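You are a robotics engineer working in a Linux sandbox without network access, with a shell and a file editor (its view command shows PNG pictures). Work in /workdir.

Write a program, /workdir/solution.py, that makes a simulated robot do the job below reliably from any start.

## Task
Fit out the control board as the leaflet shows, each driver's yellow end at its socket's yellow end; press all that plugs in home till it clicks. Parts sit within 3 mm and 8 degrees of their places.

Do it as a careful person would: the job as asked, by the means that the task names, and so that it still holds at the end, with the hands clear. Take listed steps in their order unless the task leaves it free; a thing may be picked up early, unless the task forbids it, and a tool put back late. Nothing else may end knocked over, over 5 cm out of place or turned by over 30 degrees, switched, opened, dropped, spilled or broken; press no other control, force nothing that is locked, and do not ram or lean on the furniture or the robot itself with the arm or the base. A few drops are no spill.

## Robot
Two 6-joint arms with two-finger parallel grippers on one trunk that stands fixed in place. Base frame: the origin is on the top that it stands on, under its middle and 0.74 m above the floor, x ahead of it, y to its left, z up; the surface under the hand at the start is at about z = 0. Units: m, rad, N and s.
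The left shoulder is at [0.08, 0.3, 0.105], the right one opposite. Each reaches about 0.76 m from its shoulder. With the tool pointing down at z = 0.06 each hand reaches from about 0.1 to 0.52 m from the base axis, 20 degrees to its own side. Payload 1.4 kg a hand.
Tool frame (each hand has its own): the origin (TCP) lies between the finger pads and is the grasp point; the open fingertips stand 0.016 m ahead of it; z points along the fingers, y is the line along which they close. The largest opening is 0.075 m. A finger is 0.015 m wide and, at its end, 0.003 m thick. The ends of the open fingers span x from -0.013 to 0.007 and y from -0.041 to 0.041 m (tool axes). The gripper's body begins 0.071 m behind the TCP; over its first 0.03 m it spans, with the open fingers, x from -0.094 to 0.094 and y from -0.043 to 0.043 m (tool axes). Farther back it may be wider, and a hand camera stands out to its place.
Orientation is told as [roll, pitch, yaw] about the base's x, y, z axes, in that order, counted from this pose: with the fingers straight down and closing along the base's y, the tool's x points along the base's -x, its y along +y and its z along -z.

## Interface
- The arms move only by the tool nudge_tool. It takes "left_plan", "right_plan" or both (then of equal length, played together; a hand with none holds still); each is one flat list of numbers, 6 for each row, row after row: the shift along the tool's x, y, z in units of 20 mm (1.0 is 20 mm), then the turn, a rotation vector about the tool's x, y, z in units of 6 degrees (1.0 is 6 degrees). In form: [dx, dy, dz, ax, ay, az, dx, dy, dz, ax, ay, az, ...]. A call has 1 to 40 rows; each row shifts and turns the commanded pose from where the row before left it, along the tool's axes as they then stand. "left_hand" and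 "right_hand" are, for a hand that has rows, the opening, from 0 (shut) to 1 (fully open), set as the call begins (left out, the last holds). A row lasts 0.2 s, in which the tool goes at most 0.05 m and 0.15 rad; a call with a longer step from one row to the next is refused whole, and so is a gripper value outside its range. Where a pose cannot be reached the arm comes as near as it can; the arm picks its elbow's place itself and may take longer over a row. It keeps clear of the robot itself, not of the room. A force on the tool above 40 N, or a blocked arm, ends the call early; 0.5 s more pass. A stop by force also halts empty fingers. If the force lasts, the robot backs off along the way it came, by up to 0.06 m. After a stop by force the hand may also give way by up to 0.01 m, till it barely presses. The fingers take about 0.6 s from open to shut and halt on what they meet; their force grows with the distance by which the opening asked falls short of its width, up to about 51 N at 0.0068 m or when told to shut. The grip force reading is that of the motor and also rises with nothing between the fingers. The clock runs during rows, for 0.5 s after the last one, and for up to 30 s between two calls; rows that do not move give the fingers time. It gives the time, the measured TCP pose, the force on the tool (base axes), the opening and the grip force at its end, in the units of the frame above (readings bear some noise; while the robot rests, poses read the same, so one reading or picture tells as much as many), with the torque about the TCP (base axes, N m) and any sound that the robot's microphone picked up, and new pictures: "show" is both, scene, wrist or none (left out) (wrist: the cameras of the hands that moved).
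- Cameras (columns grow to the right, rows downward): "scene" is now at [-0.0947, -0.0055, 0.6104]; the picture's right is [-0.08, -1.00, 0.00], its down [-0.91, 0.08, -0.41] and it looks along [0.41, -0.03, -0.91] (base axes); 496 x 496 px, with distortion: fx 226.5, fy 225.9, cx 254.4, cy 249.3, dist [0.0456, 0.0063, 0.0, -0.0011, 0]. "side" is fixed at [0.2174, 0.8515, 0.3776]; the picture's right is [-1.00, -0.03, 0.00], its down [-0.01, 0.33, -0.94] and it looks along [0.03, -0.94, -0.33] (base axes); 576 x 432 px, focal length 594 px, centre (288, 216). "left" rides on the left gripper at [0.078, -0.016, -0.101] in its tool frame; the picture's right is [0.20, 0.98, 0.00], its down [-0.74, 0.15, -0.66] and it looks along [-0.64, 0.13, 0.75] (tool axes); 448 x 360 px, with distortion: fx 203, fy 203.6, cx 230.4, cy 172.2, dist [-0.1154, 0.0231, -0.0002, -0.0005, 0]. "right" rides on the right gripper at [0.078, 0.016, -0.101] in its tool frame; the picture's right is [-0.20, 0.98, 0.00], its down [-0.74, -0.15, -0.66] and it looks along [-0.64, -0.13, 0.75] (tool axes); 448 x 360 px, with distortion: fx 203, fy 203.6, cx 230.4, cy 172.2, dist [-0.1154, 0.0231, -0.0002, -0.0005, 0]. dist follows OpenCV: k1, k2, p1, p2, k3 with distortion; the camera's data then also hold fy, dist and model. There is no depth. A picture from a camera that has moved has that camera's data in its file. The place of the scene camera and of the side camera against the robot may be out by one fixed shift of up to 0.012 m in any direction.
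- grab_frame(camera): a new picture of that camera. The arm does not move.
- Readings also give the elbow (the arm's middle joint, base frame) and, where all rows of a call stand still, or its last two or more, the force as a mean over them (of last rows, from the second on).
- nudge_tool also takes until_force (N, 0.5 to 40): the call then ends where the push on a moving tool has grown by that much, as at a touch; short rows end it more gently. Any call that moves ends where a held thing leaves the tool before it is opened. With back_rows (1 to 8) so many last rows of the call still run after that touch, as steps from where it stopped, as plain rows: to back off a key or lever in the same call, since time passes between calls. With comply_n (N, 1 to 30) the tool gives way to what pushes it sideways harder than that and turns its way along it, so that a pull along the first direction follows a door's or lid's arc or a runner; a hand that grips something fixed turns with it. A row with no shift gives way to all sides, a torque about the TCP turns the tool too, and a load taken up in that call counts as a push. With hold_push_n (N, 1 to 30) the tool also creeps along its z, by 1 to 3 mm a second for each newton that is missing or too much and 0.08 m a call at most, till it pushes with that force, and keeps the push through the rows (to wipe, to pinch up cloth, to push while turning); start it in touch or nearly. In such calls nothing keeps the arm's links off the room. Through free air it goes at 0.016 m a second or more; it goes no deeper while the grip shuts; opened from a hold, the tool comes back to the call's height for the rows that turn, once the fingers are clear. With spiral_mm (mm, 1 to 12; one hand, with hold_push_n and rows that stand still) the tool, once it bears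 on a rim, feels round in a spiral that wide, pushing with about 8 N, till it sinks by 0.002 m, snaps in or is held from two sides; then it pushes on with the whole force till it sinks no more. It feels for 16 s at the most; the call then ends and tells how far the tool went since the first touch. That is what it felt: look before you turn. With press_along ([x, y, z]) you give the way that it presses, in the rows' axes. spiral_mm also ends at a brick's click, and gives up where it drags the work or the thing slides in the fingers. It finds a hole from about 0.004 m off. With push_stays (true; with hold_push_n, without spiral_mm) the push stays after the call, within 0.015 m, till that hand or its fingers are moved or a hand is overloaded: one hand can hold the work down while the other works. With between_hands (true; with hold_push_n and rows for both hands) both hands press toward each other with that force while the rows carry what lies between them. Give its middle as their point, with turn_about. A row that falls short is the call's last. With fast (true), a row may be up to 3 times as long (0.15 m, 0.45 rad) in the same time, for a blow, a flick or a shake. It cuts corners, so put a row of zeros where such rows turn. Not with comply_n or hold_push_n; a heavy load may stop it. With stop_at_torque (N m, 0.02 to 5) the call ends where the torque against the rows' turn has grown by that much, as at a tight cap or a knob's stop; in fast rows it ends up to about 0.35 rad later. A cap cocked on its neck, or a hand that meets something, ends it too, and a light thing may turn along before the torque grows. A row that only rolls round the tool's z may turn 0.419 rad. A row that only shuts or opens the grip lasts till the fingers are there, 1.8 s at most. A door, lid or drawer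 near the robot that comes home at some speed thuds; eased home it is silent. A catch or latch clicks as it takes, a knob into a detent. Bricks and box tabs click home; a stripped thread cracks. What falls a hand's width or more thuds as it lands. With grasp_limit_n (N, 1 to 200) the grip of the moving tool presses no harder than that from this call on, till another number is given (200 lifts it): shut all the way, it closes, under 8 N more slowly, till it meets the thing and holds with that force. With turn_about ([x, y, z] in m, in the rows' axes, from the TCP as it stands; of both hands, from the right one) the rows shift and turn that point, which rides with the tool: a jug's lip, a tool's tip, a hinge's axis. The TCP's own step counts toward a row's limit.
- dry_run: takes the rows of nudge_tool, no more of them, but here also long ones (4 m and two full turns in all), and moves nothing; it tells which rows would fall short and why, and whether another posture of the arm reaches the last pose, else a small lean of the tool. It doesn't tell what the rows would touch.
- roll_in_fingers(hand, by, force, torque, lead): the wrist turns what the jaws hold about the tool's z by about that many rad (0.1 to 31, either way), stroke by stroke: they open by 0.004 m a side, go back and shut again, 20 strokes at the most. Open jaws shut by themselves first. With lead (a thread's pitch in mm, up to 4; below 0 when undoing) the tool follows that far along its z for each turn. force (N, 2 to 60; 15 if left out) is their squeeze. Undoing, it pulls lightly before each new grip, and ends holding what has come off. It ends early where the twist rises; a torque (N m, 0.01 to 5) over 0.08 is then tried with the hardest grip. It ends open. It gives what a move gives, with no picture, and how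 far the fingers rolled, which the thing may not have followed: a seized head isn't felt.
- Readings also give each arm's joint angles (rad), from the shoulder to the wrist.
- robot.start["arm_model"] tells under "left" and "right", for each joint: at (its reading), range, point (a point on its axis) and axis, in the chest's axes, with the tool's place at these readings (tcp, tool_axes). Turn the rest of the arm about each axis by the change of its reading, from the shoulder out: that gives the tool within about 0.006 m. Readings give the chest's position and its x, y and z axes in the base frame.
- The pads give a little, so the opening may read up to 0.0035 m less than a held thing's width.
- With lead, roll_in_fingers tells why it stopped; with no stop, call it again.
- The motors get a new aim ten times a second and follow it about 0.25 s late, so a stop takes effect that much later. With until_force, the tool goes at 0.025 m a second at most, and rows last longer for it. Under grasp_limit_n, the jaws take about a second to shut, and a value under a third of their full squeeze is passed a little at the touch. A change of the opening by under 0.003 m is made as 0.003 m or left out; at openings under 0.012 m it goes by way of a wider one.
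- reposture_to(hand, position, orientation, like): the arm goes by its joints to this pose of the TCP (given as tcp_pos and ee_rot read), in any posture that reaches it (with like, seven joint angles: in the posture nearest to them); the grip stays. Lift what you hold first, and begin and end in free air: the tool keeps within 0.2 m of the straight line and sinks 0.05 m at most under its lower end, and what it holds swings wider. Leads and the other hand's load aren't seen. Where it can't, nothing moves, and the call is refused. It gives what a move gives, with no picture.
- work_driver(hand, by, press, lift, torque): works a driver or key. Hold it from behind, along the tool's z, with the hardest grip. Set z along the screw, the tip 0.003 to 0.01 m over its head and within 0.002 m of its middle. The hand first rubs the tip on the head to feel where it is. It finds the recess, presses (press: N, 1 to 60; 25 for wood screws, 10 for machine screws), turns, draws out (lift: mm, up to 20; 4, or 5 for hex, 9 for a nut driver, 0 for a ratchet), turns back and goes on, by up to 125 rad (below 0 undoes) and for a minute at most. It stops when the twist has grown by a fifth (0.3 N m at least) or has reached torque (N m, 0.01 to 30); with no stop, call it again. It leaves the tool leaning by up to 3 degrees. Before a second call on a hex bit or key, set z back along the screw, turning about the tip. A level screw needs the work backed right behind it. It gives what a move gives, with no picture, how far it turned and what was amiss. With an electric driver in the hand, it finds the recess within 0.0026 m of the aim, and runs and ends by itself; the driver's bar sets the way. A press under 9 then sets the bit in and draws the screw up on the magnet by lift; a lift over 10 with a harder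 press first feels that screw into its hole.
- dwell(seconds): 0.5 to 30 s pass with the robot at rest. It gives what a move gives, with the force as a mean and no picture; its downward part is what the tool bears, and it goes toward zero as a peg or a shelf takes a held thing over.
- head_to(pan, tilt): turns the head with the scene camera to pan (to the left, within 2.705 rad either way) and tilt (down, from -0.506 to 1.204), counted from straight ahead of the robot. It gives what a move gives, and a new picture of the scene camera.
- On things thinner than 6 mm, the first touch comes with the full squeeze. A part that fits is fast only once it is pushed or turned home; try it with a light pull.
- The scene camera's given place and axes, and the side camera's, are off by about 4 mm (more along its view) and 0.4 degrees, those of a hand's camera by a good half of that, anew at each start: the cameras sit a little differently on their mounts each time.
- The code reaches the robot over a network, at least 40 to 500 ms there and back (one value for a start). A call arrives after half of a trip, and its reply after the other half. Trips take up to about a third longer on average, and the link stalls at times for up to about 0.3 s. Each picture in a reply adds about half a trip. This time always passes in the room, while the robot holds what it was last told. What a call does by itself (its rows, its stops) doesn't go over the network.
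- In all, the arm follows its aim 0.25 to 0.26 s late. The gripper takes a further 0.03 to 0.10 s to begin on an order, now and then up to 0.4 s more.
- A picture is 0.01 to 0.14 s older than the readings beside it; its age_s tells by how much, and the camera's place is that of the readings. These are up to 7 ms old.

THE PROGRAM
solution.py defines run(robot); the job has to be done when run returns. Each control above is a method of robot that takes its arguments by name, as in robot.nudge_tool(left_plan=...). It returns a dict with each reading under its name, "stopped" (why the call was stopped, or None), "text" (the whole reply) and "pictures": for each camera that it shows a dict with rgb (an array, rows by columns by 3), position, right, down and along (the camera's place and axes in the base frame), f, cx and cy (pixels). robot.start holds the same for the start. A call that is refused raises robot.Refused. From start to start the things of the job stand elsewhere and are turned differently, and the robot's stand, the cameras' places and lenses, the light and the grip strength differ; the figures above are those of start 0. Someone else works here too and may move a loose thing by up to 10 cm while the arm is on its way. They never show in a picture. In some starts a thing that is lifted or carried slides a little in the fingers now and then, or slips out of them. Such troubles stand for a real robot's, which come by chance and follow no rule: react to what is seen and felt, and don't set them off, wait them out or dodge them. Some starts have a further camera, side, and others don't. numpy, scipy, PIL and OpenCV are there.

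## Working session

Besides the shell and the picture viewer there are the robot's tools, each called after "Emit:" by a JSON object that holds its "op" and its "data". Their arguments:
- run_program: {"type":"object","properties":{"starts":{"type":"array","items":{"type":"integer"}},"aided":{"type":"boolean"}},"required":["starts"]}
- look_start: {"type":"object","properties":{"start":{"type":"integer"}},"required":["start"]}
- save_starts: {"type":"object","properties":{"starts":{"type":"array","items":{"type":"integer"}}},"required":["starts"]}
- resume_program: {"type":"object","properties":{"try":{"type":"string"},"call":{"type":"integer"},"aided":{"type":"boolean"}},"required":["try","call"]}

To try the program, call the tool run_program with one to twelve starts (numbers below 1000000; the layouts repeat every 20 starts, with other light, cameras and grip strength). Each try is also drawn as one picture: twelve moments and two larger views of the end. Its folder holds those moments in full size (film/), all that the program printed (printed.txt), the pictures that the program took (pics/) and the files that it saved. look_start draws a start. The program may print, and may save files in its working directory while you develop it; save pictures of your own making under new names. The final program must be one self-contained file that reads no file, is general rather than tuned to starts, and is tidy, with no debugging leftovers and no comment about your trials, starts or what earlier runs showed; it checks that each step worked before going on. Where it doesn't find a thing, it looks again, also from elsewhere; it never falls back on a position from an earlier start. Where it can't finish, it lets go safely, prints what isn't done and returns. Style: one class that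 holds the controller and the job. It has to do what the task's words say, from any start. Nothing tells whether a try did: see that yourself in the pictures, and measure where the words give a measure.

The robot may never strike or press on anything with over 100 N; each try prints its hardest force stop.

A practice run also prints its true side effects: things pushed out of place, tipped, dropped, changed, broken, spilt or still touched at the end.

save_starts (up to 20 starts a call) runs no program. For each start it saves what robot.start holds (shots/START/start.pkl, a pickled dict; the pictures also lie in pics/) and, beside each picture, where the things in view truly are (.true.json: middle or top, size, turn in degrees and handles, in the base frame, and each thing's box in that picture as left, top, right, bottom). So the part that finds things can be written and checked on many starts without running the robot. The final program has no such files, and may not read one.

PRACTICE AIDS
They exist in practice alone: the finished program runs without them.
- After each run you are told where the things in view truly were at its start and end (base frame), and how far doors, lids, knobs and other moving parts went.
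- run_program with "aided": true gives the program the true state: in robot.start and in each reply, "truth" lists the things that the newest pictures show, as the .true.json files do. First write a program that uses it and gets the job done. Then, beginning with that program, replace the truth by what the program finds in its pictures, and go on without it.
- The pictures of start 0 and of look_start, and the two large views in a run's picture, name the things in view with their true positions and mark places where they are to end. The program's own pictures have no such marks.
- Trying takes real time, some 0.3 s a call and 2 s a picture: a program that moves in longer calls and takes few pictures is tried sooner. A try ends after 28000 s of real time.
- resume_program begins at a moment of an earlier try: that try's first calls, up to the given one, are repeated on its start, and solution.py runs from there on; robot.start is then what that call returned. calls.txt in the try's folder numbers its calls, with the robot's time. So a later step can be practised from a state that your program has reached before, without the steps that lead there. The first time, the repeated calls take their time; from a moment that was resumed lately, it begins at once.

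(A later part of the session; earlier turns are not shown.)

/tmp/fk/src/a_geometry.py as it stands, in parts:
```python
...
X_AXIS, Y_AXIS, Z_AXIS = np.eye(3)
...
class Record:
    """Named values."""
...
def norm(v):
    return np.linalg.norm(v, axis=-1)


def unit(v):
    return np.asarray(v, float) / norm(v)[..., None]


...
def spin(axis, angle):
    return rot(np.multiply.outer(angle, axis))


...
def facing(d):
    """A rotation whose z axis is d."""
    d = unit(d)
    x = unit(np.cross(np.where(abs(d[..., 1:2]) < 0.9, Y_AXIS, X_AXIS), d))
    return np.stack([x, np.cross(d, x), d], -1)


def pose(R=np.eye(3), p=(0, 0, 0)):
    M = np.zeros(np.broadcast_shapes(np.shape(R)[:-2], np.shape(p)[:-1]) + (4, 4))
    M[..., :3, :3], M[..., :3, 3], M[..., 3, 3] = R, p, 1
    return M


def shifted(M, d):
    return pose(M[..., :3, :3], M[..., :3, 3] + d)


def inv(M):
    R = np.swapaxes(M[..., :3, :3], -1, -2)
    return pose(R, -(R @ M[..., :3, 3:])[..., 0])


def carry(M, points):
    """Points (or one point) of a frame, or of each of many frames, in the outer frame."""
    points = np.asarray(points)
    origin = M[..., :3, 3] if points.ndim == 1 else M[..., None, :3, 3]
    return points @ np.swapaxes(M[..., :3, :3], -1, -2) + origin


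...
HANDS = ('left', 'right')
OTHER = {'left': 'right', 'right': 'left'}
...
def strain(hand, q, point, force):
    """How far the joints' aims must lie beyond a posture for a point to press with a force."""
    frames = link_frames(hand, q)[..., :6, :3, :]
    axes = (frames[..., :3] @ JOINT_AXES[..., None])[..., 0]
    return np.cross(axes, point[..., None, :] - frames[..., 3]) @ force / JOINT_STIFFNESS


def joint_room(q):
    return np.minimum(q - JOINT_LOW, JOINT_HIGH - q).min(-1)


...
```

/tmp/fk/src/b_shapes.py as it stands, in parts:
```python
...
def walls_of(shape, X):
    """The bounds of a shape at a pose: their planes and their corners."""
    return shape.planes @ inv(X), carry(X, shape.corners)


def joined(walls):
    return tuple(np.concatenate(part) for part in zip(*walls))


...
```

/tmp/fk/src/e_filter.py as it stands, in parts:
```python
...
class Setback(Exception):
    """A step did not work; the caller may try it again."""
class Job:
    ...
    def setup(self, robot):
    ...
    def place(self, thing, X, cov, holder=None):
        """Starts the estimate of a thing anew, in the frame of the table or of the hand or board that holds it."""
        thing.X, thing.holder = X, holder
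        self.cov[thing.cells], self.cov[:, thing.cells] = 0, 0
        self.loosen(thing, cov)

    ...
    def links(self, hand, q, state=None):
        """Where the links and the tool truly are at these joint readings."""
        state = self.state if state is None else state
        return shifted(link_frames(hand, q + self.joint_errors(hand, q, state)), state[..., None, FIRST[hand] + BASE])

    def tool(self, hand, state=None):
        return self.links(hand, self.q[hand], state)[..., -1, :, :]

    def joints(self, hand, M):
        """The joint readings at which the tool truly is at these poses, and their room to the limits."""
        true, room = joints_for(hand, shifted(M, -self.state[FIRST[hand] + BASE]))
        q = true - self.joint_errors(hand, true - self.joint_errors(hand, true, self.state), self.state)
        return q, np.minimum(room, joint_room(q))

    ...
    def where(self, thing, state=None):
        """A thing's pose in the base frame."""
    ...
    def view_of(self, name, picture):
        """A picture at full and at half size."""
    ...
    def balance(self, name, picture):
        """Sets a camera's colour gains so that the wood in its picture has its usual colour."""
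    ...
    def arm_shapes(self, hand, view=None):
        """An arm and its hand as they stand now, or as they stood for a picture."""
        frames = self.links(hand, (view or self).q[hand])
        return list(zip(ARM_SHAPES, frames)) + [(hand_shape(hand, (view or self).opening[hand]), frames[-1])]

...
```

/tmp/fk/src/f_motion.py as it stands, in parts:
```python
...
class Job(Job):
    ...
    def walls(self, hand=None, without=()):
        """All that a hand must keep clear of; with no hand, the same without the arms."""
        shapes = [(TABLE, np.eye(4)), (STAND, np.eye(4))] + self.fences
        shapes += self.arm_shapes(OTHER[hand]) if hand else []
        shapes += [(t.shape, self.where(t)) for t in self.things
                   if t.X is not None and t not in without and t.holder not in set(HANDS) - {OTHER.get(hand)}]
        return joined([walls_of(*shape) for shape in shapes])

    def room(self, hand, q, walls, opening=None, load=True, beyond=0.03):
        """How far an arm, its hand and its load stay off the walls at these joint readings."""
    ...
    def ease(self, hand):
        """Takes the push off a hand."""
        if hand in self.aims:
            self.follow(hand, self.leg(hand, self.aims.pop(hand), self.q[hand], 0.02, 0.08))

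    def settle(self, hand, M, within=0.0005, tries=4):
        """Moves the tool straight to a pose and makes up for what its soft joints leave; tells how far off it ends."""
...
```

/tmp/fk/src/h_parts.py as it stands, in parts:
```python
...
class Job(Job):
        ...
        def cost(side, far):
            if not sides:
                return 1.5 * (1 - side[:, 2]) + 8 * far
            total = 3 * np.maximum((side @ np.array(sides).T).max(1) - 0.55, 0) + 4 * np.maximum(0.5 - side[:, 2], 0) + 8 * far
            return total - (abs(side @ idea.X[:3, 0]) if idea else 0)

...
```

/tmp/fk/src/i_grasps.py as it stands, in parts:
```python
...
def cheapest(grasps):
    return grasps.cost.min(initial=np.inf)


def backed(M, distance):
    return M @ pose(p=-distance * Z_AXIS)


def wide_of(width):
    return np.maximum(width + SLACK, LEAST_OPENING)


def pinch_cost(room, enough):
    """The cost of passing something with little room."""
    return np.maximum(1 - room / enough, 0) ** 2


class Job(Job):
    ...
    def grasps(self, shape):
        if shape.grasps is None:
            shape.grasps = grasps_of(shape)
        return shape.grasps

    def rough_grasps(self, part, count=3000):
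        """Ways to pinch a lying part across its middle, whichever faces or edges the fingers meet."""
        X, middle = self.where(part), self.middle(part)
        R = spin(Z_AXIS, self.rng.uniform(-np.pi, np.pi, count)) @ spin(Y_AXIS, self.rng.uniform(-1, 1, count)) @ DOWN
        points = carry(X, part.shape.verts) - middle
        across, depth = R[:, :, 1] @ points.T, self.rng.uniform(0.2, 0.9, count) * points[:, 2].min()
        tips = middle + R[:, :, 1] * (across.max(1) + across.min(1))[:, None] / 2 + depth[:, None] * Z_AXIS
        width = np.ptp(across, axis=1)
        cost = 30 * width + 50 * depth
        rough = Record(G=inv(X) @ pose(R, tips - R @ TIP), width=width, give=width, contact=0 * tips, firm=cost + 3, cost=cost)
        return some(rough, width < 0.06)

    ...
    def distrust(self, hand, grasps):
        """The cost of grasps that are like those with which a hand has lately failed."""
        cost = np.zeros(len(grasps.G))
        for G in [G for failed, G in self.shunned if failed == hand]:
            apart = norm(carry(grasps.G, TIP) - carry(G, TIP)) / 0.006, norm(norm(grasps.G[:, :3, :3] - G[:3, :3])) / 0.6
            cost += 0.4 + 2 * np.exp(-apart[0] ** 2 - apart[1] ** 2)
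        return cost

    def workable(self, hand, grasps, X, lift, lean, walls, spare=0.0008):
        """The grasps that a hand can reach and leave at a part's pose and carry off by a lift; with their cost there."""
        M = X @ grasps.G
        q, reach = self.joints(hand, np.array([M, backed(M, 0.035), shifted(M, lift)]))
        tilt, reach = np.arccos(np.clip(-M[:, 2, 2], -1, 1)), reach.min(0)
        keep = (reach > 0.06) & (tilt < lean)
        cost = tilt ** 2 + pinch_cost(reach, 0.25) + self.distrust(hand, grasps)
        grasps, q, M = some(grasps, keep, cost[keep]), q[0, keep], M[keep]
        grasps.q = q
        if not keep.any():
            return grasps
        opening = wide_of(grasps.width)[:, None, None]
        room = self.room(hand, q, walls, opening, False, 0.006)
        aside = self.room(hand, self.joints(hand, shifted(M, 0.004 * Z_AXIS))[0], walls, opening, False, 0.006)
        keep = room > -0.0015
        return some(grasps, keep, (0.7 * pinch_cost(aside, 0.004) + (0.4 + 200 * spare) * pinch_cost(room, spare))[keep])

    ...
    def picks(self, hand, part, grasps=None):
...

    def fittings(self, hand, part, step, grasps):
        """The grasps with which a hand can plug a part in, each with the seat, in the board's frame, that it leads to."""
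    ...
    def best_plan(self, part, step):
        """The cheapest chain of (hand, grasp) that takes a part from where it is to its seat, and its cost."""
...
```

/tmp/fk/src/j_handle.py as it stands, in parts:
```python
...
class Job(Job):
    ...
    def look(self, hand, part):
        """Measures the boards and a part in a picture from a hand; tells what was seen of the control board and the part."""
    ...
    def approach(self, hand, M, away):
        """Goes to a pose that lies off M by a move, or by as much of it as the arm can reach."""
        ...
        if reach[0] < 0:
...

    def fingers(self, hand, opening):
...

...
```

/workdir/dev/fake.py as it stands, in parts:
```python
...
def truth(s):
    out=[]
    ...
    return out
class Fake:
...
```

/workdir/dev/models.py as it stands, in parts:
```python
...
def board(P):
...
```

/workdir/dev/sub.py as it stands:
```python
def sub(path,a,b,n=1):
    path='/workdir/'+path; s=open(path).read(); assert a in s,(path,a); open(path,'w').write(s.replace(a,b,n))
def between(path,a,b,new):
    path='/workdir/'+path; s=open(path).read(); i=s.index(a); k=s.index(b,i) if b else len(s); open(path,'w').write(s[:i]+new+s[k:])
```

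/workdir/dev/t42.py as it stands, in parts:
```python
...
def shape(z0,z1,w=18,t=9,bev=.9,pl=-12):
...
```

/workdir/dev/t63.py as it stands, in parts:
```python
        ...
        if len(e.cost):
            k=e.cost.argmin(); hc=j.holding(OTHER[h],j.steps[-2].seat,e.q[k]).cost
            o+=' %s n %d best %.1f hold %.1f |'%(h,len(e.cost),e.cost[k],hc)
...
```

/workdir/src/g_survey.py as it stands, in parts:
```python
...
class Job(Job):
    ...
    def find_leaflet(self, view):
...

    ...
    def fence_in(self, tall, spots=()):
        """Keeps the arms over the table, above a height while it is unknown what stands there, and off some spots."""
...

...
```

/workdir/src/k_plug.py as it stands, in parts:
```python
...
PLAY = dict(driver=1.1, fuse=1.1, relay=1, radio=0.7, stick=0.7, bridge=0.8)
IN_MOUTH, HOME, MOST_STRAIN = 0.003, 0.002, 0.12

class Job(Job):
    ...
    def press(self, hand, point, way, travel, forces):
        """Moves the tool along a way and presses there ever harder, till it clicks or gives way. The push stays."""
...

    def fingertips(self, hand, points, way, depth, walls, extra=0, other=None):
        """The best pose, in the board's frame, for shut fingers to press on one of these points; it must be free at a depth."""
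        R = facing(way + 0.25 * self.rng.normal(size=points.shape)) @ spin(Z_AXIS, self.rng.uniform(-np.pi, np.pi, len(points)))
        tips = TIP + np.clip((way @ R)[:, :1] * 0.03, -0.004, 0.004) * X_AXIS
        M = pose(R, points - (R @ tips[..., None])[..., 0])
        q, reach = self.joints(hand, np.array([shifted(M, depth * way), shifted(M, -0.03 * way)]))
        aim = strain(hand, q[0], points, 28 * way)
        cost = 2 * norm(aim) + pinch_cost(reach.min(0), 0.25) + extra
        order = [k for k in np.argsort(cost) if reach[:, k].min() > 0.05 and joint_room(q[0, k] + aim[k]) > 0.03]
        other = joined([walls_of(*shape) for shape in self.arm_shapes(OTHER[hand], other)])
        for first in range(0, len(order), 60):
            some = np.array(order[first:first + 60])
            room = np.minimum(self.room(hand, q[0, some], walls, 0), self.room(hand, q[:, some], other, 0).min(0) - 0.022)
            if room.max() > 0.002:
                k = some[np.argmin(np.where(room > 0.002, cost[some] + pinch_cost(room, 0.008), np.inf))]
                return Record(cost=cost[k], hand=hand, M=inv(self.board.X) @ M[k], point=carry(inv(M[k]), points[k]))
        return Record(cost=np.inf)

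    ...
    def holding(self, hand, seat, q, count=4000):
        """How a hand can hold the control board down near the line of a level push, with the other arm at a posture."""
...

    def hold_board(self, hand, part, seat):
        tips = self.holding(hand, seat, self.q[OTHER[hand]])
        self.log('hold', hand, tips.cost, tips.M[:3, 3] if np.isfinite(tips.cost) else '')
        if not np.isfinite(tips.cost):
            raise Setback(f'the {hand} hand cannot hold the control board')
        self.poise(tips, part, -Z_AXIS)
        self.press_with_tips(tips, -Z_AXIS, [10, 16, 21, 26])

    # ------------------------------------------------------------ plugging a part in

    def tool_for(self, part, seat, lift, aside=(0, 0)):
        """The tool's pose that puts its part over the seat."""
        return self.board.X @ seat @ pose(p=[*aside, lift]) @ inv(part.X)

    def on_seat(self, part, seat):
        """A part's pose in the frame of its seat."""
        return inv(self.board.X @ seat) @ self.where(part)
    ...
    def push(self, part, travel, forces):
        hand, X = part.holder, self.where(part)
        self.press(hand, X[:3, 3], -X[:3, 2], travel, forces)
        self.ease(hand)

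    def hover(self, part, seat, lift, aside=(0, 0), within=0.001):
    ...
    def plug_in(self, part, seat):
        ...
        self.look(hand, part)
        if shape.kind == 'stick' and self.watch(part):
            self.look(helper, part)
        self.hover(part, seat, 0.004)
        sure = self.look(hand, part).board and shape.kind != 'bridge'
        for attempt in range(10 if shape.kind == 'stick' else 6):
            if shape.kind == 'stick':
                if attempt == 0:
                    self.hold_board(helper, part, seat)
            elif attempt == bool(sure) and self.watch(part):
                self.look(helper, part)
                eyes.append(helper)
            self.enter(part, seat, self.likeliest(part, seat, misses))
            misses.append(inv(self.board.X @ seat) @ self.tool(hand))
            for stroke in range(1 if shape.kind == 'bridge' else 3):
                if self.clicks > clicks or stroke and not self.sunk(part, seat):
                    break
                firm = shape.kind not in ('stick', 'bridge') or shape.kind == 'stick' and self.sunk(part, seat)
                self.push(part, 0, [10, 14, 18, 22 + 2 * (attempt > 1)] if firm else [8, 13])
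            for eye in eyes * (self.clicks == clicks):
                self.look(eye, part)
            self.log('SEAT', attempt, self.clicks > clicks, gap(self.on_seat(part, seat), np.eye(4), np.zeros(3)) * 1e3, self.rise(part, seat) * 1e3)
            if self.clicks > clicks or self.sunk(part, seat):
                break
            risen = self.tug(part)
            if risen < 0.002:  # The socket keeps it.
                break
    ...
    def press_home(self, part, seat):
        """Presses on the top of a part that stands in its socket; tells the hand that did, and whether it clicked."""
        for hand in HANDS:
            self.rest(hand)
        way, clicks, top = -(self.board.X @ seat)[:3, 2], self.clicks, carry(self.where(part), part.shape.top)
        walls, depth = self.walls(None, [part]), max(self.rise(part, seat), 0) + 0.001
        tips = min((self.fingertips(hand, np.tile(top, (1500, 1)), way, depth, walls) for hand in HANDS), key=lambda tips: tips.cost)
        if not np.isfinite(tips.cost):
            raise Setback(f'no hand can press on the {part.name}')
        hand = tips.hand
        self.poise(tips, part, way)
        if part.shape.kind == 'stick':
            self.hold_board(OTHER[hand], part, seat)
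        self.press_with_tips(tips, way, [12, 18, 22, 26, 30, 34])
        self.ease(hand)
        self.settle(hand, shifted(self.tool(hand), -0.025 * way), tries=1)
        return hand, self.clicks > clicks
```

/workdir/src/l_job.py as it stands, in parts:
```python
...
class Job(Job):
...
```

```bash
cd /workdir/dev; cat ../src/a_geometry.py | sed -n 75,204p; grep -a -B2 -A25 "STEP memory" ../runs/021_start0/notes.txt | head -5; awk '/STEP memory/,/STEP fan/' ../runs/021_start0/notes.txt | grep -a "press\|hold\|SEAT\|END" | cut -c1-170
```

```text
def carry(M, points):
    """Points (or one point) of a frame, or of each of many frames, in the outer frame."""
    points = np.asarray(points)
    origin = M[..., :3, 3] if points.ndim == 1 else M[..., None, :3, 3]
    return points @ np.swapaxes(M[..., :3, :3], -1, -2) + origin


def twist(d, pivot):
    """The motion that turns by d[3:] about the pivot and shifts by d[:3]."""
    R = rot(d[..., 3:])
    return pose(R, d[..., :3] + pivot - R @ pivot)


def gap(A, B, pivot):
    """The twist about the pivot that takes B to A."""
    D = A @ inv(B)
    return np.concatenate([carry(D, pivot) - pivot, turn_of(D[..., :3, :3])], -1)


def straight(A, B, step=0.03, turn=0.12):
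    """Poses on the straight way from A to B."""
    d = gap(B, A, A[:3, 3])
    rows = max(1, int(np.ceil(max(norm(d[:3]) / step, norm(d[3:]) / turn))))
    return twist(np.linspace(0, 1, rows + 1)[:, None] * d, A[:3, 3]) @ A


def scatter(shift, turn, R=np.eye(3)):
    """Covariance of a twist with these deviations along the axes of R."""
    axes = np.kron(np.eye(2), R)
    return axes @ np.diag(np.r_[np.broadcast_to(shift, 3), np.broadcast_to(turn, 3)] ** 2) @ axes.T


def cheapest_way(cost):
    """The cheapest chain of at most six steps from node 0 to node 1, or None."""
    total, ways = cost[0].copy(), [[0, k] for k in range(len(cost))]
    for _ in range(5):
        longer = total[:, None] + cost
        ways = [ways[j] + [k] if longer[j, k] < total[k] else ways[k] for k, j in enumerate(longer.argmin(0))]
        total = np.minimum(total, longer.min(0))
    return ways[1] if np.isfinite(total[1]) else None


# ---------------------------------------------------------------- arms

HANDS = ('left', 'right')
OTHER = {'left': 'right', 'right': 'left'}
SIDE = {'left': 1, 'right': -1}
SHOULDER, UPPER_ARM, FOREARM, WRIST = 0.02, 0.264, 0.25224, 0.074
TOOL = np.array([0.044, 0, 0.1663])
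JOINT_AXES = np.array([Z_AXIS, Y_AXIS, Y_AXIS, Y_AXIS, X_AXIS, Z_AXIS])
LINKS = np.array([SHOULDER * X_AXIS, UPPER_ARM * Z_AXIS, FOREARM * Z_AXIS, WRIST * Z_AXIS, 0 * Z_AXIS, TOOL])
LINK_MASSES = np.array([0, 1.3, 0.9, 0.45, 0.35, 0.7])
JOINT_LOW = np.array([-2.5, -1.5359, 0.25, -1.2957, -1.45, -2.0595])
JOINT_HIGH = np.array([2.5, 2.0595, 2.8141, 1.7760, 1.45, 2.0595])
JOINT_STIFFNESS = np.array([80, 80, 80, 10, 10, 10])
FULL_OPENING = 0.075


def arm_base(hand):
    return np.array([0.06, 0.3 * SIDE[hand], 0.105])


def link_frames(hand, q):
    """The frames at the six joints, each turned with its link, and last that of the tool."""
    turns, M, frames = pose(rot(q[..., None] * JOINT_AXES)), pose(p=arm_base(hand)), []
    for k, link in enumerate(pose(p=LINKS)):
        frames.append(M @ turns[..., k, :, :])
        M = frames[-1] @ link
    return np.stack(frames + [M], -3)


def tool_at(hand, q):
    return link_frames(hand, q)[..., -1, :, :]


def joints_for(hand, M):
    """Joint angles for tool poses, and the room left to the nearest limit (below 0: out of reach)."""
    R = M[..., :3, :3]
    wrist, z = M[..., :3, 3] - R @ TOOL - arm_base(hand), R[..., 2]
    swing = np.arctan2(wrist[..., 1], wrist[..., 0])
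    c, s = np.cos(swing), np.sin(swing)
    pitch = np.arctan2(-c * z[..., 0] - s * z[..., 1], -z[..., 2]) + np.pi
    yaw = np.arcsin(np.clip(s * z[..., 0] - c * z[..., 1], -1, 1))
    axis = np.stack([c * np.cos(pitch), s * np.cos(pitch), -np.sin(pitch)], -1)
    roll = -np.arctan2((axis * R[..., 1]).sum(-1), (axis * R[..., 0]).sum(-1))
    out = norm(wrist[..., :2]) - SHOULDER - WRIST * np.sin(pitch)
    up = wrist[..., 2] - WRIST * np.cos(pitch)
    stretch = (out ** 2 + up ** 2 - UPPER_ARM ** 2 - FOREARM ** 2) / (2 * UPPER_ARM * FOREARM)
    elbow = np.arccos(np.clip(stretch, -1, 1))
    lift = np.arctan2(out, up) - np.arctan2(FOREARM * np.sin(elbow), UPPER_ARM + FOREARM * np.cos(elbow))
    q = np.stack([swing, lift, elbow, pitch - lift - elbow, yaw, roll], -1)
    return q, joint_room(q) - np.maximum(stretch - 1, 0)


def gravity_torques(hand, q):
    frames = link_frames(hand, q)
    joints = frames[..., :6, :3, 3]
    centres = joints + (frames[..., :6, :3, :3] @ (LINKS / 2)[..., None])[..., 0]
    moment = np.cumsum((centres * LINK_MASSES[:, None])[..., ::-1, :], -2)[..., ::-1, :]
    lever = moment - joints * np.cumsum(LINK_MASSES[::-1])[::-1, None]
    axes = (frames[..., :6, :3, :3] @ JOINT_AXES[..., None])[..., 0]
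    return 9.81 * (axes[..., 1] * lever[..., 0] - axes[..., 0] * lever[..., 1])


def strain(hand, q, point, force):
    """How far the joints' aims must lie beyond a posture for a point to press with a force."""
    frames = link_frames(hand, q)[..., :6, :3, :]
    axes = (frames[..., :3] @ JOINT_AXES[..., None])[..., 0]
    return np.cross(axes, point[..., None, :] - frames[..., 3]) @ force / JOINT_STIFFNESS


def joint_room(q):
    return np.minimum(q - JOINT_LOW, JOINT_HIGH - q).min(-1)


def rows_for(path):
    """The plan of nudge_tool that leads along tool poses."""
    steps = inv(path[:-1]) @ path[1:]
    return np.c_[steps[:, :3, 3] / 0.02, turn_of(steps[:, :3, :3]) / np.radians(6)]


def tool_reading(reply, hand):
    roll, pitch, yaw = reply[hand + '_ee_rot']
    return pose(spin(Z_AXIS, yaw) @ spin(Y_AXIS, pitch) @ spin(X_AXIS, roll) @ DOWN, reply[hand + '_tcp_pos'])


def camera_reading(picture):
    u, _, vt = np.linalg.svd(np.array([picture['right'], picture['down'], picture['along']]).T)
    return pose(u @ vt, picture['position'])
1251 842 part radio board left near True area 351 colour 0.95 values [1.15] miss [  0.58  -0.58   0.14  -0.77 -14.95   3.47] odds -2.95
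1251 842 END radio card True True [  0.01  -0.02  -0.23   8.5   -1.12 -18.04]
1251 842 STEP memory stick
1251 842 PLAN memory stick 2.19 ['right', 'left'] [0.18 1.01]
1260 846 large parts board right doubt 2.44 agree 5 6 cost 0.44 miss [-0.59  0.25  0.42 -1.   -1.86 -0.75] chi 0.75
1334 897 hold right 0.42 [0.1  0.05 0.06]
1348 908 press right 10 [-0.49  0.84 12.9 ] [-0.51 -0.56  1.17  2.92  1.92  0.85] 
1350 909 press right 28 [-0.67  0.26 27.29] [ -2.06  -4.61  -4.1  -20.04  11.36   2.78] 
1358 916 press left 5 [ 1.77  5.62 -0.24] [-1.11  0.34  0.58 -2.2   2.72  0.52] 
1366 924 press left 5 [1.53 5.32 0.51] [ 0.52 -0.3   0.91 -7.56 -0.32  0.85] 
1374 932 press left 5 [1.8  5.95 0.4 ] [-1.    0.45  0.43 -5.42 -3.18 -3.63] 
1382 940 press left 5 [2.34 5.2  0.22] [ 0.36 -0.44  1.24  1.56  1.38  2.52] 
1385 942 press left 10 [3.25 8.2  0.24] [-0.25 -2.66  1.7  -9.41  0.3   1.81] 
1386 943 press left 14 [ 3.25 14.65  0.28] [ -0.47  -3.37   1.9  -12.55   0.4    1.09] 
1388 944 press left 18 [ 5.27 17.17  0.48] [ -0.46  -3.91   2.33 -16.64   0.81   4.37] 
1389 945 press left 22 [ 5.91 21.66  0.07] [ -0.75  -4.75   2.85 -16.97   2.83  10.87] 
1392 947 SEAT 0 False [  1.88  -2.25  10.42  15.84 -34.75  11.22] 10.79
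1399 954 press left 5 [1.81 7.95 1.01] [ 0.87  2.45 -1.26  8.09 -1.07  5.49] 
1408 962 press left 5 [2.   7.82 0.23] [-0.29  1.25  0.07  0.9  -0.42  0.04] 
1413 966 press left 5 [1.36 7.99 0.36] [ 0.35  0.66 -0.81  1.28  3.52 -1.06] 
1421 974 press left 5 [1.79 6.67 0.26] [-0.18  0.86 -0.71  1.92  5.31 -1.62] 
1424 976 press left 10 [ 3.95 10.83  0.85] [  0.05  -1.74   0.97 -11.25   1.16  -4.18] 
1425 977 press left 14 [ 2.27 15.3   0.51] [  0.3   -2.51   1.4  -11.83   2.46  -8.46] 
1427 978 press left 18 [ 4.78 17.44  0.19] [ -0.13  -3.13   1.66 -13.72   3.12  -6.44] 
1428 979 press left 22 [ 6.33 21.43 -0.1 ] [  0.24  -3.55   2.1  -18.77   0.97  -7.33] 
1431 981 SEAT 1 False [-2.49  3.82 11.75 20.08 13.26 15.85] 11.95
1439 988 press left 5 [0.51 4.71 0.21] [ 0.38  2.26  0.31 -0.66 -1.8  -4.42] 
1447 996 press left 5 [2.74 6.34 1.07] [-0.18  0.87  0.41  3.13  2.81  0.91] 
1450 998 press left 10 [1.72 9.06 0.21] [-1.1  -2.3   1.46 -8.46  0.03 -6.14] 
1452 999 press left 14 [ 3.78 12.49  0.03] [ -1.25  -2.82   1.83 -13.78  -0.05  -7.56] 
1453 1000 press left 18 [ 5.1  16.45  0.02] [ -1.21  -3.43   2.25 -18.53  -4.35  -9.83] 
1455 1001 press left 24 [ 6.78 20.84  0.13] [ -1.21  -4.44   2.85 -24.46  -3.13 -12.51] 
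1457 1003 SEAT 2 False [-2.01  2.   11.88 -1.8   3.11  4.78] 11.91
1465 1010 press left 5 [ 0.23  7.27 -0.02] [ 0.53  1.4  -0.9   5.06  5.17 -0.92] 
1471 1015 press left 5 [1.62 3.14 0.46] [-1.19 -2.32 -0.65 -9.94 10.47  1.14] 
1474 1017 press left 10 [3.75 6.67 0.36] [ -2.29  -6.45   0.99 -19.02   8.87  -5.47] 
1475 1018 press left 14 [ 3.77  7.88 -0.02] [ -2.8   -8.77   1.33 -38.11  11.83  -5.18] snap
1476 1019 SEAT 3 True [ -0.97  -0.41   1.24 -37.65   3.85   2.44] 1.44
1482 1024 END memory stick True True [ -0.47  -0.38   1.56 -34.45 -13.23   3.89]
```

```bash
cd /workdir/dev; cat > t64.py <<'EOF'
from fake import *
from l_job import *
import time
cv2.setNumThreads(1)
def mk(n):
    f=Fake(n); j=Job(); j.setup(f); j.log=lambda *w:None
    T={t.name:t for t in f.j.things}
    j.place(j.board,T['control board'].X,0); 
    j.balance('scene',f.st['pictures']['scene']); j.find_leaflet(j.view_of('scene',f.st['pictures']['scene']))
    for t in f.j.things:
        if t.name=='parts board': j.place(j.trays['left' if t.X[1,3]>j.board.X[1,3] else 'right'],t.X,0)
    for s,p in zip(j.steps[:-2],j.parts): j.place(p,s.seat,0,'board')
    j.place(j.parts[-2],[t for t in f.j.things if t.name[:4]=='memo'][0].X,0)
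    j.place(j.parts[-1],[t for t in f.j.things if t.name[:4]=='fan '][0].X,0)
    j.fence_in(0)
    for h in HANDS: j.q[h]=REST*[SIDE[h],1,1,1,1,1]
    return j
if __name__=='__main__':
  for n in map(int,sys.argv[1:]):
    j=mk(n); seat=j.steps[-2].seat; hold=j.holding; j.holding=lambda *a:Record(cost=0)
    for h in HANDS:
        e=j.fittings(h,j.parts[-2],j.steps[-2],j.grasps(j.parts[-2].shape)); o=OTHER[h]
        if not len(e.cost): continue
        k=e.cost.argmin(); M=j.links(h,e.q[k])[-1]; count=4000; way=-Z_AXIS
        for tilt in (.25,.5):
            spots=np.c_[j.rng.uniform((-0.02,-0.068),(0.108,0.068),(count,2)),np.full(count,0.04)]; P=carry(j.board.X,spots)
            R=facing(way+tilt*j.rng.normal(size=P.shape))@spin(Z_AXIS,j.rng.uniform(-np.pi,np.pi,count)); N=pose(R,P-R@TIP)
            q,reach=j.joints(o,np.array([shifted(N,-.005*way),shifted(N,-.03*way)])); aim=strain(o,q[0],P,28*way)
            a=reach.min(0)>.05; b=a&(joint_room(q[0]+aim)>.03)
            w=np.concatenate([j.room(o,q[0,s],j.walls(None),0) for s in np.array_split(np.flatnonzero(b),20)])>.002
            other=joined([walls_of(*s) for s in j.arm_shapes(h,Record(q={h:e.q[k]},opening={h:.02}))])
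            r=np.concatenate([j.room(o,q[0,s],other,0) for s in np.array_split(np.flatnonzero(b),20)])
            print(n,h,'cost %.1f'%e.cost[k],'z',M[:3,2],'x',M[:3,0],'tilt',tilt,'reach',a.sum(),b.sum(),'walls',w.sum(),'other',(r>.024).sum(),'both',(w&(r>.024)).sum(),(w&(r>.012)).sum())
EOF
python3 t64.py 3 7 15 4 > /tmp/a.txt 2>&1 & python3 t64.py 8 9 14 2 19 > /tmp/b.txt 2>&1; wait; cat /tmp/a.txt /tmp/b.txt
```

```text
3 left cost 1.4 z [ 0.26  0.   -0.97] x [-0.97  0.   -0.26] tilt 0.25 reach 461 461 walls 106 other 0 both 0 0
3 left cost 1.4 z [ 0.26  0.   -0.97] x [-0.97  0.   -0.26] tilt 0.5 reach 710 709 walls 62 other 1 both 0 0
3 right cost 1.4 z [ 0.26 -0.   -0.97] x [-0.97 -0.   -0.26] tilt 0.25 reach 1501 1501 walls 231 other 18 both 0 2
3 right cost 1.4 z [ 0.26 -0.   -0.97] x [-0.97 -0.   -0.26] tilt 0.5 reach 1358 1354 walls 134 other 85 both 0 7
7 left cost 1.5 z [ 0.01 -0.26 -0.97] x [-0.05  0.96 -0.26] tilt 0.25 reach 1723 1721 walls 296 other 18 both 0 11
7 left cost 1.5 z [ 0.01 -0.26 -0.97] x [-0.05  0.96 -0.26] tilt 0.5 reach 1420 1414 walls 148 other 53 both 0 12
7 right cost 1.0 z [-0.01  0.26 -0.97] x [ 0.05 -0.96 -0.26] tilt 0.25 reach 1645 1644 walls 308 other 0 both 0 0
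7 right cost 1.0 z [-0.01  0.26 -0.97] x [ 0.05 -0.96 -0.26] tilt 0.5 reach 1421 1418 walls 189 other 0 both 0 0
15 left cost 1.4 z [ 0.26  0.   -0.97] x [-0.97  0.   -0.26] tilt 0.25 reach 1099 1099 walls 213 other 0 both 0 0
15 left cost 1.4 z [ 0.26  0.   -0.97] x [-0.97  0.   -0.26] tilt 0.5 reach 1133 1132 walls 112 other 1 both 0 1
15 right cost 1.4 z [ 0.26 -0.   -0.97] x [-0.97 -0.   -0.26] tilt 0.25 reach 954 954 walls 125 other 17 both 0 3
15 right cost 1.4 z [ 0.26 -0.   -0.97] x [-0.97 -0.   -0.26] tilt 0.5 reach 1046 1046 walls 80 other 78 both 0 1
4 left cost 1.5 z [-0.03 -0.26 -0.97] x [ 0.12  0.96 -0.26] tilt 0.25 reach 1787 1785 walls 310 other 5 both 0 0
4 left cost 1.5 z [-0.03 -0.26 -0.97] x [ 0.12  0.96 -0.26] tilt 0.5 reach 1466 1455 walls 125 other 22 both 0 1
4 right cost 1.4 z [ 0.03  0.26 -0.97] x [-0.12 -0.96 -0.26] tilt 0.25 reach 1905 1903 walls 262 other 57 both 5 26
4 right cost 1.4 z [ 0.03  0.26 -0.97] x [-0.12 -0.96 -0.26] tilt 0.5 reach 1523 1514 walls 129 other 146 both 2 18
8 left cost 4.3 z [-0.21 -0.45 -0.87] x [ 0.37  0.78 -0.5 ] tilt 0.25 reach 1122 1121 walls 174 other 2 both 0 0
8 left cost 4.3 z [-0.21 -0.45 -0.87] x [ 0.37  0.78 -0.5 ] tilt 0.5 reach 1140 1139 walls 91 other 9 both 0 0
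8 right cost 1.8 z [ 0.11  0.23 -0.97] x [-0.41 -0.88 -0.26] tilt 0.25 reach 1319 1318 walls 131 other 33 both 4 10
8 right cost 1.8 z [ 0.11  0.23 -0.97] x [-0.41 -0.88 -0.26] tilt 0.5 reach 1242 1239 walls 77 other 145 both 2 9
9 left cost 1.1 z [ 0.26 -0.   -0.97] x [-0.97  0.02 -0.26] tilt 0.25 reach 101 101 walls 6 other 53 both 3 6
9 left cost 1.1 z [ 0.26 -0.   -0.97] x [-0.97  0.02 -0.26] tilt 0.5 reach 347 347 walls 5 other 163 both 4 5
14 left cost 4.3 z [-0.04 -0.5  -0.87] x [ 0.08  0.86 -0.5 ] tilt 0.25 reach 1444 1444 walls 209 other 5 both 0 1
14 left cost 4.3 z [-0.04 -0.5  -0.87] x [ 0.08  0.86 -0.5 ] tilt 0.5 reach 1317 1314 walls 91 other 27 both 0 1
14 right cost 1.4 z [ 0.02  0.26 -0.97] x [-0.08 -0.96 -0.26] tilt 0.25 reach 1452 1452 walls 161 other 48 both 6 19
14 right cost 1.4 z [ 0.02  0.26 -0.97] x [-0.08 -0.96 -0.26] tilt 0.5 reach 1302 1300 walls 90 other 145 both 3 15
2 left cost 4.4 z [ 0.49 -0.11 -0.87] x [-0.84  0.19 -0.5 ] tilt 0.25 reach 638 638 walls 56 other 70 both 5 16
2 left cost 4.4 z [ 0.49 -0.11 -0.87] x [-0.84  0.19 -0.5 ] tilt 0.5 reach 840 840 walls 36 other 158 both 4 13
19 right cost 1.8 z [ 0.15  0.21 -0.97] x [-0.57 -0.78 -0.26] tilt 0.25 reach 961 961 walls 76 other 37 both 4 9
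19 right cost 1.8 z [ 0.15  0.21 -0.97] x [-0.57 -0.78 -0.26] tilt 0.5 reach 991 988 walls 66 other 124 both 1 12
```

```bash
cd /workdir; cat > /tmp/e4.py <<'EOF'
import sys; sys.path.insert(0,'/workdir/dev')
from sub import *
K='src/k_plug.py'
between(K,'    def fingertips(','    # ------------------------------------------------------------ plugging','''    def fingertips(self, hand, points, along, push, depth, walls, extra=0, other=None):
        """The best pose, in the board's frame, for shut fingers to push on one of these points; it must be free at a depth."""
        R, way = facing(along) @ spin(Z_AXIS, self.rng.uniform(-np.pi, np.pi, len(points))), unit(push)
        tips = TIP + np.clip((way @ R)[:, :1] * 0.03, -0.004, 0.004) * X_AXIS
        M = pose(R, points - (R @ tips[..., None])[..., 0])
        q, reach = self.joints(hand, np.array([shifted(M, depth * way), shifted(M, -0.03 * way)]))
        aim = strain(hand, q[0], points, push)
        cost = 2 * norm(aim) + pinch_cost(reach.min(0), 0.25) + extra
        order = [k for k in np.argsort(cost) if reach[:, k].min() > 0.05 and joint_room(q[0, k] + aim[k]) > 0.03]
        other = joined([walls_of(*shape) for shape in self.arm_shapes(OTHER[hand], other)])
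        for first in range(0, len(order), 60):
            some = np.array(order[first:first + 60])
            room = np.minimum(self.room(hand, q[:, some], walls, 0), self.room(hand, q[:, some], other, 0) - 0.022).min(0)
            if room.max() > 0.002:
                k = some[np.argmin(np.where(room > 0.002, cost[some] + pinch_cost(room, 0.008), np.inf))]
                return Record(cost=cost[k], hand=hand, M=inv(self.board.X) @ M[k], point=carry(inv(M[k]), points[k]))
        return Record(cost=np.inf)

    def press_with_tips(self, tips, part, way, forces, before=None):
        """Brings shut fingers to where they are to press, looking on the way, and presses."""
        self.fingers(tips.hand, 0)
        self.approach(tips.hand, shifted(self.board.X @ tips.M, -0.008 * way), -0.017 * way)
        for off in (0.008, 0.004):
            self.look(tips.hand, part)
            self.settle(tips.hand, shifted(self.board.X @ tips.M, -off * way), 0.001)
        self.press(tips.hand, carry(self.tool(tips.hand), tips.point), way, 0.005, forces)

    def backing(self, hand, seat, q, count=4000):
        """How a hand can back the control board against a level push into a seat, with the other arm at a posture."""
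        aside = self.rng.uniform(-0.06, 0.025, count)
        spots = np.c_[seat[0, 3] + aside, np.full(count, -seat[1, 3]), self.rng.uniform(0.016, 0.03, count)]
        other = Record(q={OTHER[hand]: q}, opening={OTHER[hand]: 0.02})
        return self.fingertips(hand, carry(self.board.X, spots), 0.35 * self.rng.normal(size=(count, 3)) - Z_AXIS,
                               BACKING * (self.board.X @ seat)[:3, 2], -0.009, self.walls(None), 20 * abs(aside), other)

    def back_board(self, hand, part, seat, q):
        tips = self.backing(hand, seat, q)
        self.log('hold', hand, tips.cost, tips.M[:3, 3] if np.isfinite(tips.cost) else '')
        if not np.isfinite(tips.cost):
            raise Setback(f'the {hand} hand cannot back the control board')
        self.press_with_tips(tips, part, (self.board.X @ seat)[:3, 2], [BACKING])

''')
sub(K,", before=None","")
sub(K,"IN_MOUTH, HOME, MOST_STRAIN = 0.003, 0.002, 0.12","IN_MOUTH, HOME, MOST_STRAIN, BACKING = 0.003, 0.002, 0.12, 7")
sub(K,"self.hold_board(helper, part, seat)","self.back_board(helper, part, seat, self.q[hand])")
between(K,"        tips = min((self.fingertips(","        self.ease(hand)\n        self.settle(hand, shifted(self.tool(hand), -0.025","""        along, level = way + 0.25 * self.rng.normal(size=(1500, 3)), part.shape.kind == 'stick'
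        along -= level * self.rng.uniform(0, 2, (1500, 1)) * Z_AXIS
        forces = [10, 14, 18] if level else [12, 18, 22, 26, 30, 34]
        tips = min((self.fingertips(hand, np.tile(top, (1500, 1)), along, (14 if level else 28) * way, depth, walls) for hand in HANDS), key=lambda tips: tips.cost)
        if not np.isfinite(tips.cost):
            raise Setback(f'no hand can press on the {part.name}')
        hand = tips.hand
        if level:
            self.back_board(OTHER[hand], part, seat, self.joints(hand, self.board.X @ tips.M)[0])
        self.press_with_tips(tips, part, way, forces)
""")
sub('src/i_grasps.py',"self.holding(","self.backing(")
EOF
python3 /tmp/e4.py; cd dev; sed -i 's/j.holding(/j.backing(/' t63.py;  python3 t63.py 0 1 2 3 4 5 6 7 8 9 > /tmp/a.txt 2>&1 & python3 t63.py 10 11 12 13 14 15 16 17 18 19 > /tmp/b.txt 2>&1; wait; cat /tmp/a.txt /tmp/b.txt; grep -n "top" ../src/b_shapes.py
```

```text
0  left n 132 best 1.2 hold 0.3 | right n 72 best 8.1 hold inf | plan 2.4 rl | bridge 0.6 r 7s
1  left none | right n 228 best 0.9 hold 0.2 | plan 1.8 r | bridge 0.6 r 2s
2  left n 16 best 4.7 hold 0.3 | right none | plan 6.4 rl | bridge 0.7 r 2s
3  left n 60 best 8.4 hold 1.1 | right n 102 best 2.9 hold 1.5 | plan 2.7 r | bridge 3.7 rl 5s
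4  left n 44 best 8.5 hold inf | right n 60 best 1.6 hold 0.3 | plan 4.4 rlr | bridge 0.6 r 7s
5  left n 144 best 1.1 hold 0.3 | right none | plan 2.4 rl | bridge 0.6 r 2s
6  left n 114 best 7.8 hold inf | right n 60 best 1.7 hold 0.3 | plan 4.8 rlr | bridge 3.6 lrl 6s
7  left n 74 best 1.7 hold 0.2 | right n 44 best 8.0 hold inf | plan 3.3 rl | bridge 1.1 r 7s
8  left n 10 best 11.3 hold inf | right n 60 best 2.0 hold 0.3 | plan 2.2 r | bridge 3.1 r 3s
9  left n 44 best 1.8 hold 1.3 | right none | plan 3.5 rl | bridge 2.5 rl 3s
10  left n 174 best 1.2 hold 0.4 | right n 88 best 3.5 hold 1.0 | plan 2.4 rl | bridge 0.8 r 4s
11  left n 60 best 1.7 hold 0.2 | right n 114 best 8.0 hold inf | plan 3.3 rl | bridge 1.3 r 7s
12  left n 38 best 1.4 hold 0.3 | right n 24 best 2.3 hold 0.3 | plan 3.3 rl | bridge 0.6 r 4s
13  left n 132 best 1.1 hold 0.2 | right n 4 best 11.9 hold inf | plan 2.3 rl | bridge inf  7s
14  left n 10 best 11.3 hold inf | right n 94 best 1.6 hold 0.3 | plan 1.8 r | bridge 0.7 r 4s
15  left n 110 best 2.2 hold 0.8 | right n 60 best 2.9 hold inf | plan 3.3 rl | bridge 1.9 r 6s
16  left n 156 best 1.0 hold 0.4 | right n 70 best 1.7 hold 0.3 | plan 2.3 rl | bridge 1.8 r 2s
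17  left n 142 best 1.1 hold 0.3 | right n 86 best 1.2 hold 0.4 | plan 2.3 rl | bridge 0.6 r 3s
18  left n 202 best 1.0 hold 0.2 | right none | plan 2.2 rl | bridge 1.9 r 2s
19  left none | right n 60 best 2.1 hold 0.3 | plan 2.2 r | bridge 0.6 r 2s
73:        shape.top = Z_AXIS * verts[:, 2].max()
```

```bash
cd /workdir; cat > /tmp/e5.py <<'EOF'
import sys; sys.path.insert(0,'/workdir/dev')
from sub import *
K='src/k_plug.py'
between(K,"        tips = min((self.fingertips(","        self.ease(hand)\n        self.settle(hand, shifted(self.tool(hand), -0.025","""        options = [self.fingertips(hand, np.tile(top, (1500, 1)), along, forces[-2] * way, depth, walls) for hand in HANDS]
        for tips in options:
            tips.cost += self.backing(OTHER[tips.hand], seat, tips.q).cost if level and np.isfinite(tips.cost) else 0
        tips = min(options, key=lambda tips: tips.cost)
        if not np.isfinite(tips.cost):
            raise Setback(f'no hand can press on the {part.name}')
        hand = tips.hand
        if level:
            self.back_board(OTHER[hand], part, seat, tips.q)
        self.press_with_tips(tips, part, way, forces)
""")
sub(K,"hand=hand, M=inv","hand=hand, q=q[0, k], M=inv")
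sub(K,"self.push(part, 0, [10, 14, 18, 22 + 2 * (attempt > 1)] if firm else [8, 13])","self.push(part, 0, [10, 14, 18, 22 + 2 * (attempt > 1)][:4 - (shape.kind == 'stick')] if firm else [8, 13])")
EOF
python3 /tmp/e5.py; cd dev; cat > t65.py <<'EOF'
from t64 import *
for n in map(int,sys.argv[1:]):
    j=mk(n); j.place(j.parts[-2],j.steps[-2].seat,0,'board'); p=j.parts[-1]; g=j.grasps(p.shape)
    for h in HANDS:
        a=j.picks(h,p); e=j.fittings(h,p,j.steps[-1],g); print(n,h,'picks',len(a.cost),cheapest(a),'fits',len(e.cost),cheapest(e), len(g.cost))
    print(j.leaflet.X[:3,3], j.leaflet.X[:3,0], j.board.X[:3,3], [t for t in truth(n) if t['name']=='leaflet'])
    for _ in range(4): pl=j.best_plan(p,j.steps[-1]); print(pl.cost, getattr(pl,'hands',''))
EOF
python3 t65.py 13 3 6
```

```text
13 left picks 0 inf fits 88 0.4925379438563394 1938
13 right picks 0 inf fits 40 1.4046330247056753 1938
[ 0.59  0.09 -0.  ] [1.   0.03 0.  ] [0.4  0.12 0.  ] [{'name': 'leaflet', 'centre': [0.676, 0.102, 0.133], 'size': [0.42, 0.193, 0.265], 'yaw': -89.0, 'tilt': 0, 'foot_top_z': [0.0, 0.265], 'box': [187, 67, 330, 181]}]
inf 
inf 
inf 
inf 
3 left picks 12 1.0708107377396248 fits 230 0.7004337195974111 1938
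3 right picks 187 0.20232171126778703 fits 0 inf 1938
[ 0.58  0.18 -0.  ] [ 1.   -0.03  0.  ] [0.41 0.14 0.  ] []
3.7458817144300802 ['right', 'left']
3.7458817144300802 ['right', 'left']
4.0767657779377515 ['left', 'right', 'left']
4.0767657779377515 ['left', 'right', 'left']
6 left picks 23 0.8653535297278343 fits 158 0.47221532360770535 1938
6 right picks 293 0.1621878587566979 fits 0 inf 1938
[ 0.49  0.06 -0.  ] [ 1.   -0.03  0.  ] [0.3  0.11 0.  ] [{'name': 'leaflet', 'centre': [0.568, 0.052, 0.133], 'size': [0.42, 0.193, 0.265], 'yaw': -92.0, 'tilt': 0, 'foot_top_z': [0.0, 0.265], 'box': [223, 107, 367, 223]}]
3.6729935373184026 ['left', 'right', 'left']
3.636423204675431 ['left', 'right', 'left']
3.676430505888748 ['left', 'right', 'left']
3.636423204675431 ['left', 'right', 'left']
```

```bash
cd /workdir/dev; cat > t66.py <<'EOF'
from t64 import *
j=mk(13); p=j.parts[-1]; g=j.grasps(p.shape); X=j.where(p); print(X, j.trays['right'].X)
M=X@g.G; q,reach=j.joints('right',np.array([M,backed(M,.035),shifted(M,.04*Z_AXIS)])); tilt=np.arccos(-M[:,2,2].clip(-1,1))
k=tilt<1; print(k.sum(),(reach[:,k]>.06).sum(1)); kk=np.flatnonzero(k); o=kk[np.argsort(-reach.min(0)[kk])][:8]
for i in o: print(q[0,i],reach[:,i],M[i,:3,2],M[i,:3,0], j.room('right',q[0,i],j.walls(None,[p]),wide_of(g.width[i]),False,.006))
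EOF
python3 t66.py
```

```text
[[ 0.09  1.    0.    0.52]
 [-1.    0.09  0.   -0.23]
 [ 0.    0.    1.    0.01]
 [ 0.    0.    0.    1.  ]] [[ 0.07  1.    0.    0.4 ]
 [-1.    0.07  0.   -0.21]
 [ 0.    0.    1.    0.  ]
 [ 0.    0.    0.    1.  ]]
352 [207  11   0]
[ 0.08  0.78  0.8   1.55 -0.    1.56] [0.23 0.08 0.06] [-0.  0. -1.] [-0.09  1.    0.  ] 0.00599999725818634
[ 0.1   0.78  0.8   1.55 -0.    1.58] [0.23 0.08 0.06] [-0.  0. -1.] [-0.09  1.    0.  ] 0.00599999725818634
[ 0.05  0.78  0.8   1.55 -0.    1.54] [0.23 0.08 0.06] [-0.  0. -1.] [-0.09  1.    0.  ] 0.00599999725818634
[-0.    0.8   0.8   1.55 -0.26  1.48] [0.22 0.07 0.06] [-0.02  0.26 -0.97] [-0.08  0.96  0.26] 0.00599999725818634
[ 0.03  0.79  0.79  1.55 -0.    1.52] [0.23 0.08 0.05] [-0.  0. -1.] [-0.09  1.    0.  ] 0.00599999725818634
[-0.02  0.81  0.79  1.56 -0.26  1.46] [0.22 0.07 0.05] [-0.02  0.26 -0.97] [-0.08  0.96  0.26] 0.00599999725818634
[-0.04  0.82  0.79  1.56 -0.26  1.44] [0.22 0.07 0.05] [-0.02  0.26 -0.97] [-0.08  0.96  0.26] 0.00599999725818634
[ 0.01  0.79  0.79  1.55 -0.    1.49] [0.22 0.07 0.05] [-0.  0. -1.] [-0.09  1.    0.  ] 0.00599999725818634
```

```bash
cd /workdir; cat > /tmp/e6.py <<'EOF'
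import sys; sys.path.insert(0,'/workdir/dev')
from sub import *
K='src/i_grasps.py'
sub(K,"""        R = spin(Z_AXIS, self.rng.uniform(-np.pi, np.pi, count)) @ spin(Y_AXIS, self.rng.uniform(-1, 1, count)) @ DOWN
""","""        yaw, pitch, lean = self.rng.uniform(-1, 1, (3, count))
        R = spin(Z_AXIS, np.pi * yaw) @ spin(Y_AXIS, pitch) @ spin(X_AXIS, 0.4 * lean ** 3) @ DOWN
""")
sub(K,"cost = 30 * width + 50 * depth","cost = 30 * width + 50 * depth + abs(lean) ** 3")
sub(K,"""        tilt, reach = np.arccos(np.clip(-M[:, 2, 2], -1, 1)), reach.min(0)
        keep = (reach > 0.06) & (tilt < lean)
        cost = tilt ** 2 + pinch_cost(reach, 0.25) + self.distrust(hand, grasps)""","""        tilt = np.arccos(np.clip(-M[:, 2, 2], -1, 1))
        keep = (reach[0] > 0.06) & (reach.min(0) > -0.04) & (tilt < lean)
        cost = tilt ** 2 + pinch_cost(reach.min(0), 0.25) + 2 * (reach.min(0) < 0.06) + self.distrust(hand, grasps)""")
EOF
python3 /tmp/e6.py; cd dev; python3 t65.py 13 | head -4; ls ../dev/*.py | grep -v "/t[0-9]"; cat wrapper_resume.py 2>/dev/null; ls ../runs/021_start0 | head -40
```

```text
13 left picks 0 inf fits 122 0.4925379438563394 1938
13 right picks 123 2.757134957133455 fits 42 1.4046330247056753 1938
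[ 0.59  0.09 -0.  ] [1.   0.03 0.  ] [0.4  0.12 0.  ] [{'name': 'leaflet', 'centre': [0.676, 0.102, 0.133], 'size': [0.42, 0.193, 0.265], 'yaw': -89.0, 'tilt': 0, 'foot_top_z': [0.0, 0.265], 'box': [187, 67, 330, 181]}]
6.398432963891864 ['right', 'left', 'right']
../dev/armerr.py
../dev/armerr2.py
../dev/base.py
../dev/clicks.py
../dev/fake.py
../dev/fitb.py
../dev/fitb2.py
../dev/fitb3.py
../dev/fitb4.py
../dev/fitf.py
../dev/fitf2.py
../dev/fitp.py
../dev/fitt.py
../dev/looks.py
../dev/models.py
../dev/mont.py
../dev/prep11.py
../dev/prep12.py
../dev/rec.py
../dev/rect.py
../dev/replay4.py
../dev/shapefit.py
../dev/sol_main.py
../dev/sub.py
../dev/surv.py
../dev/tcoarse.py
../dev/tcol.py
../dev/tfake.py
../dev/tfing.py
../dev/tleaf.py
../dev/tour.py
../dev/tplan.py
../dev/vis.py
../dev/wrapper_full.py
calls.txt
events.pkl
film
film.png
job_0.pkl
job_1024.pkl
job_147.pkl
job_219.pkl
job_294.pkl
job_392.pkl
job_461.pkl
job_525.pkl
job_637.pkl
job_709.pkl
job_802.pkl
job_842.pkl
job_end.pkl
log.pkl
look
notes.txt
pics
printed.txt
solution.py
src
```

```bash
cd /workdir; rm -f STOP; free -m; df -h /workdir | tail -1; du -sh runs; python3 -c "
import sys; sys.path.insert(0,'src'); import l_job"; cat solution.py | head -30
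```

```text
               total        used        free      shared  buff/cache   available
Mem:            3984         358        3513          13         348        3626
Swap:              0           0           0
/dev/vda        252G  7.5G   74G  10% /
2.4G	runs
import sys,os,shutil
if not os.path.exists('src'): shutil.copytree('/workdir/src','src',ignore=shutil.ignore_patterns('__pycache__'))
sys.path[:0]=['/workdir/dev']
from rec import *
sys.path.insert(0,os.path.abspath('src'))
from l_job import *
import resource
class Enough(BaseException): pass
def run(robot):
    cv2.setNumThreads(1); robot=Recorder(robot); j=Job(); j.setup(robot); logger(j); shower(j); events(j); fit=j.fit; log=j.log; n=[0]
    def fit_saved(step):
        if step.part is None:
            save(j,f'job_{robot.n}.pkl'); j.log('STEP',step.name); fit(step)
    def counted(*w):
        log(*w); n[0]+=w[0]=='SETBACK'
        if w[0]=='SETBACK' and not isinstance(w[1],Setback): import traceback; log('BUG',traceback.format_exc())
        if n[0]>22 or j.reply['time_s']>2600 or os.path.exists('/workdir/STOP'): raise Enough
    j.fit=fit_saved; j.log=counted
    try: j.work()
    except Enough: print('cut short')
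    save(j,'job_end.pkl')
    print('cpu %d s, %d MB'%(time.process_time(),resource.getrusage(0).ru_maxrss/1024))
```

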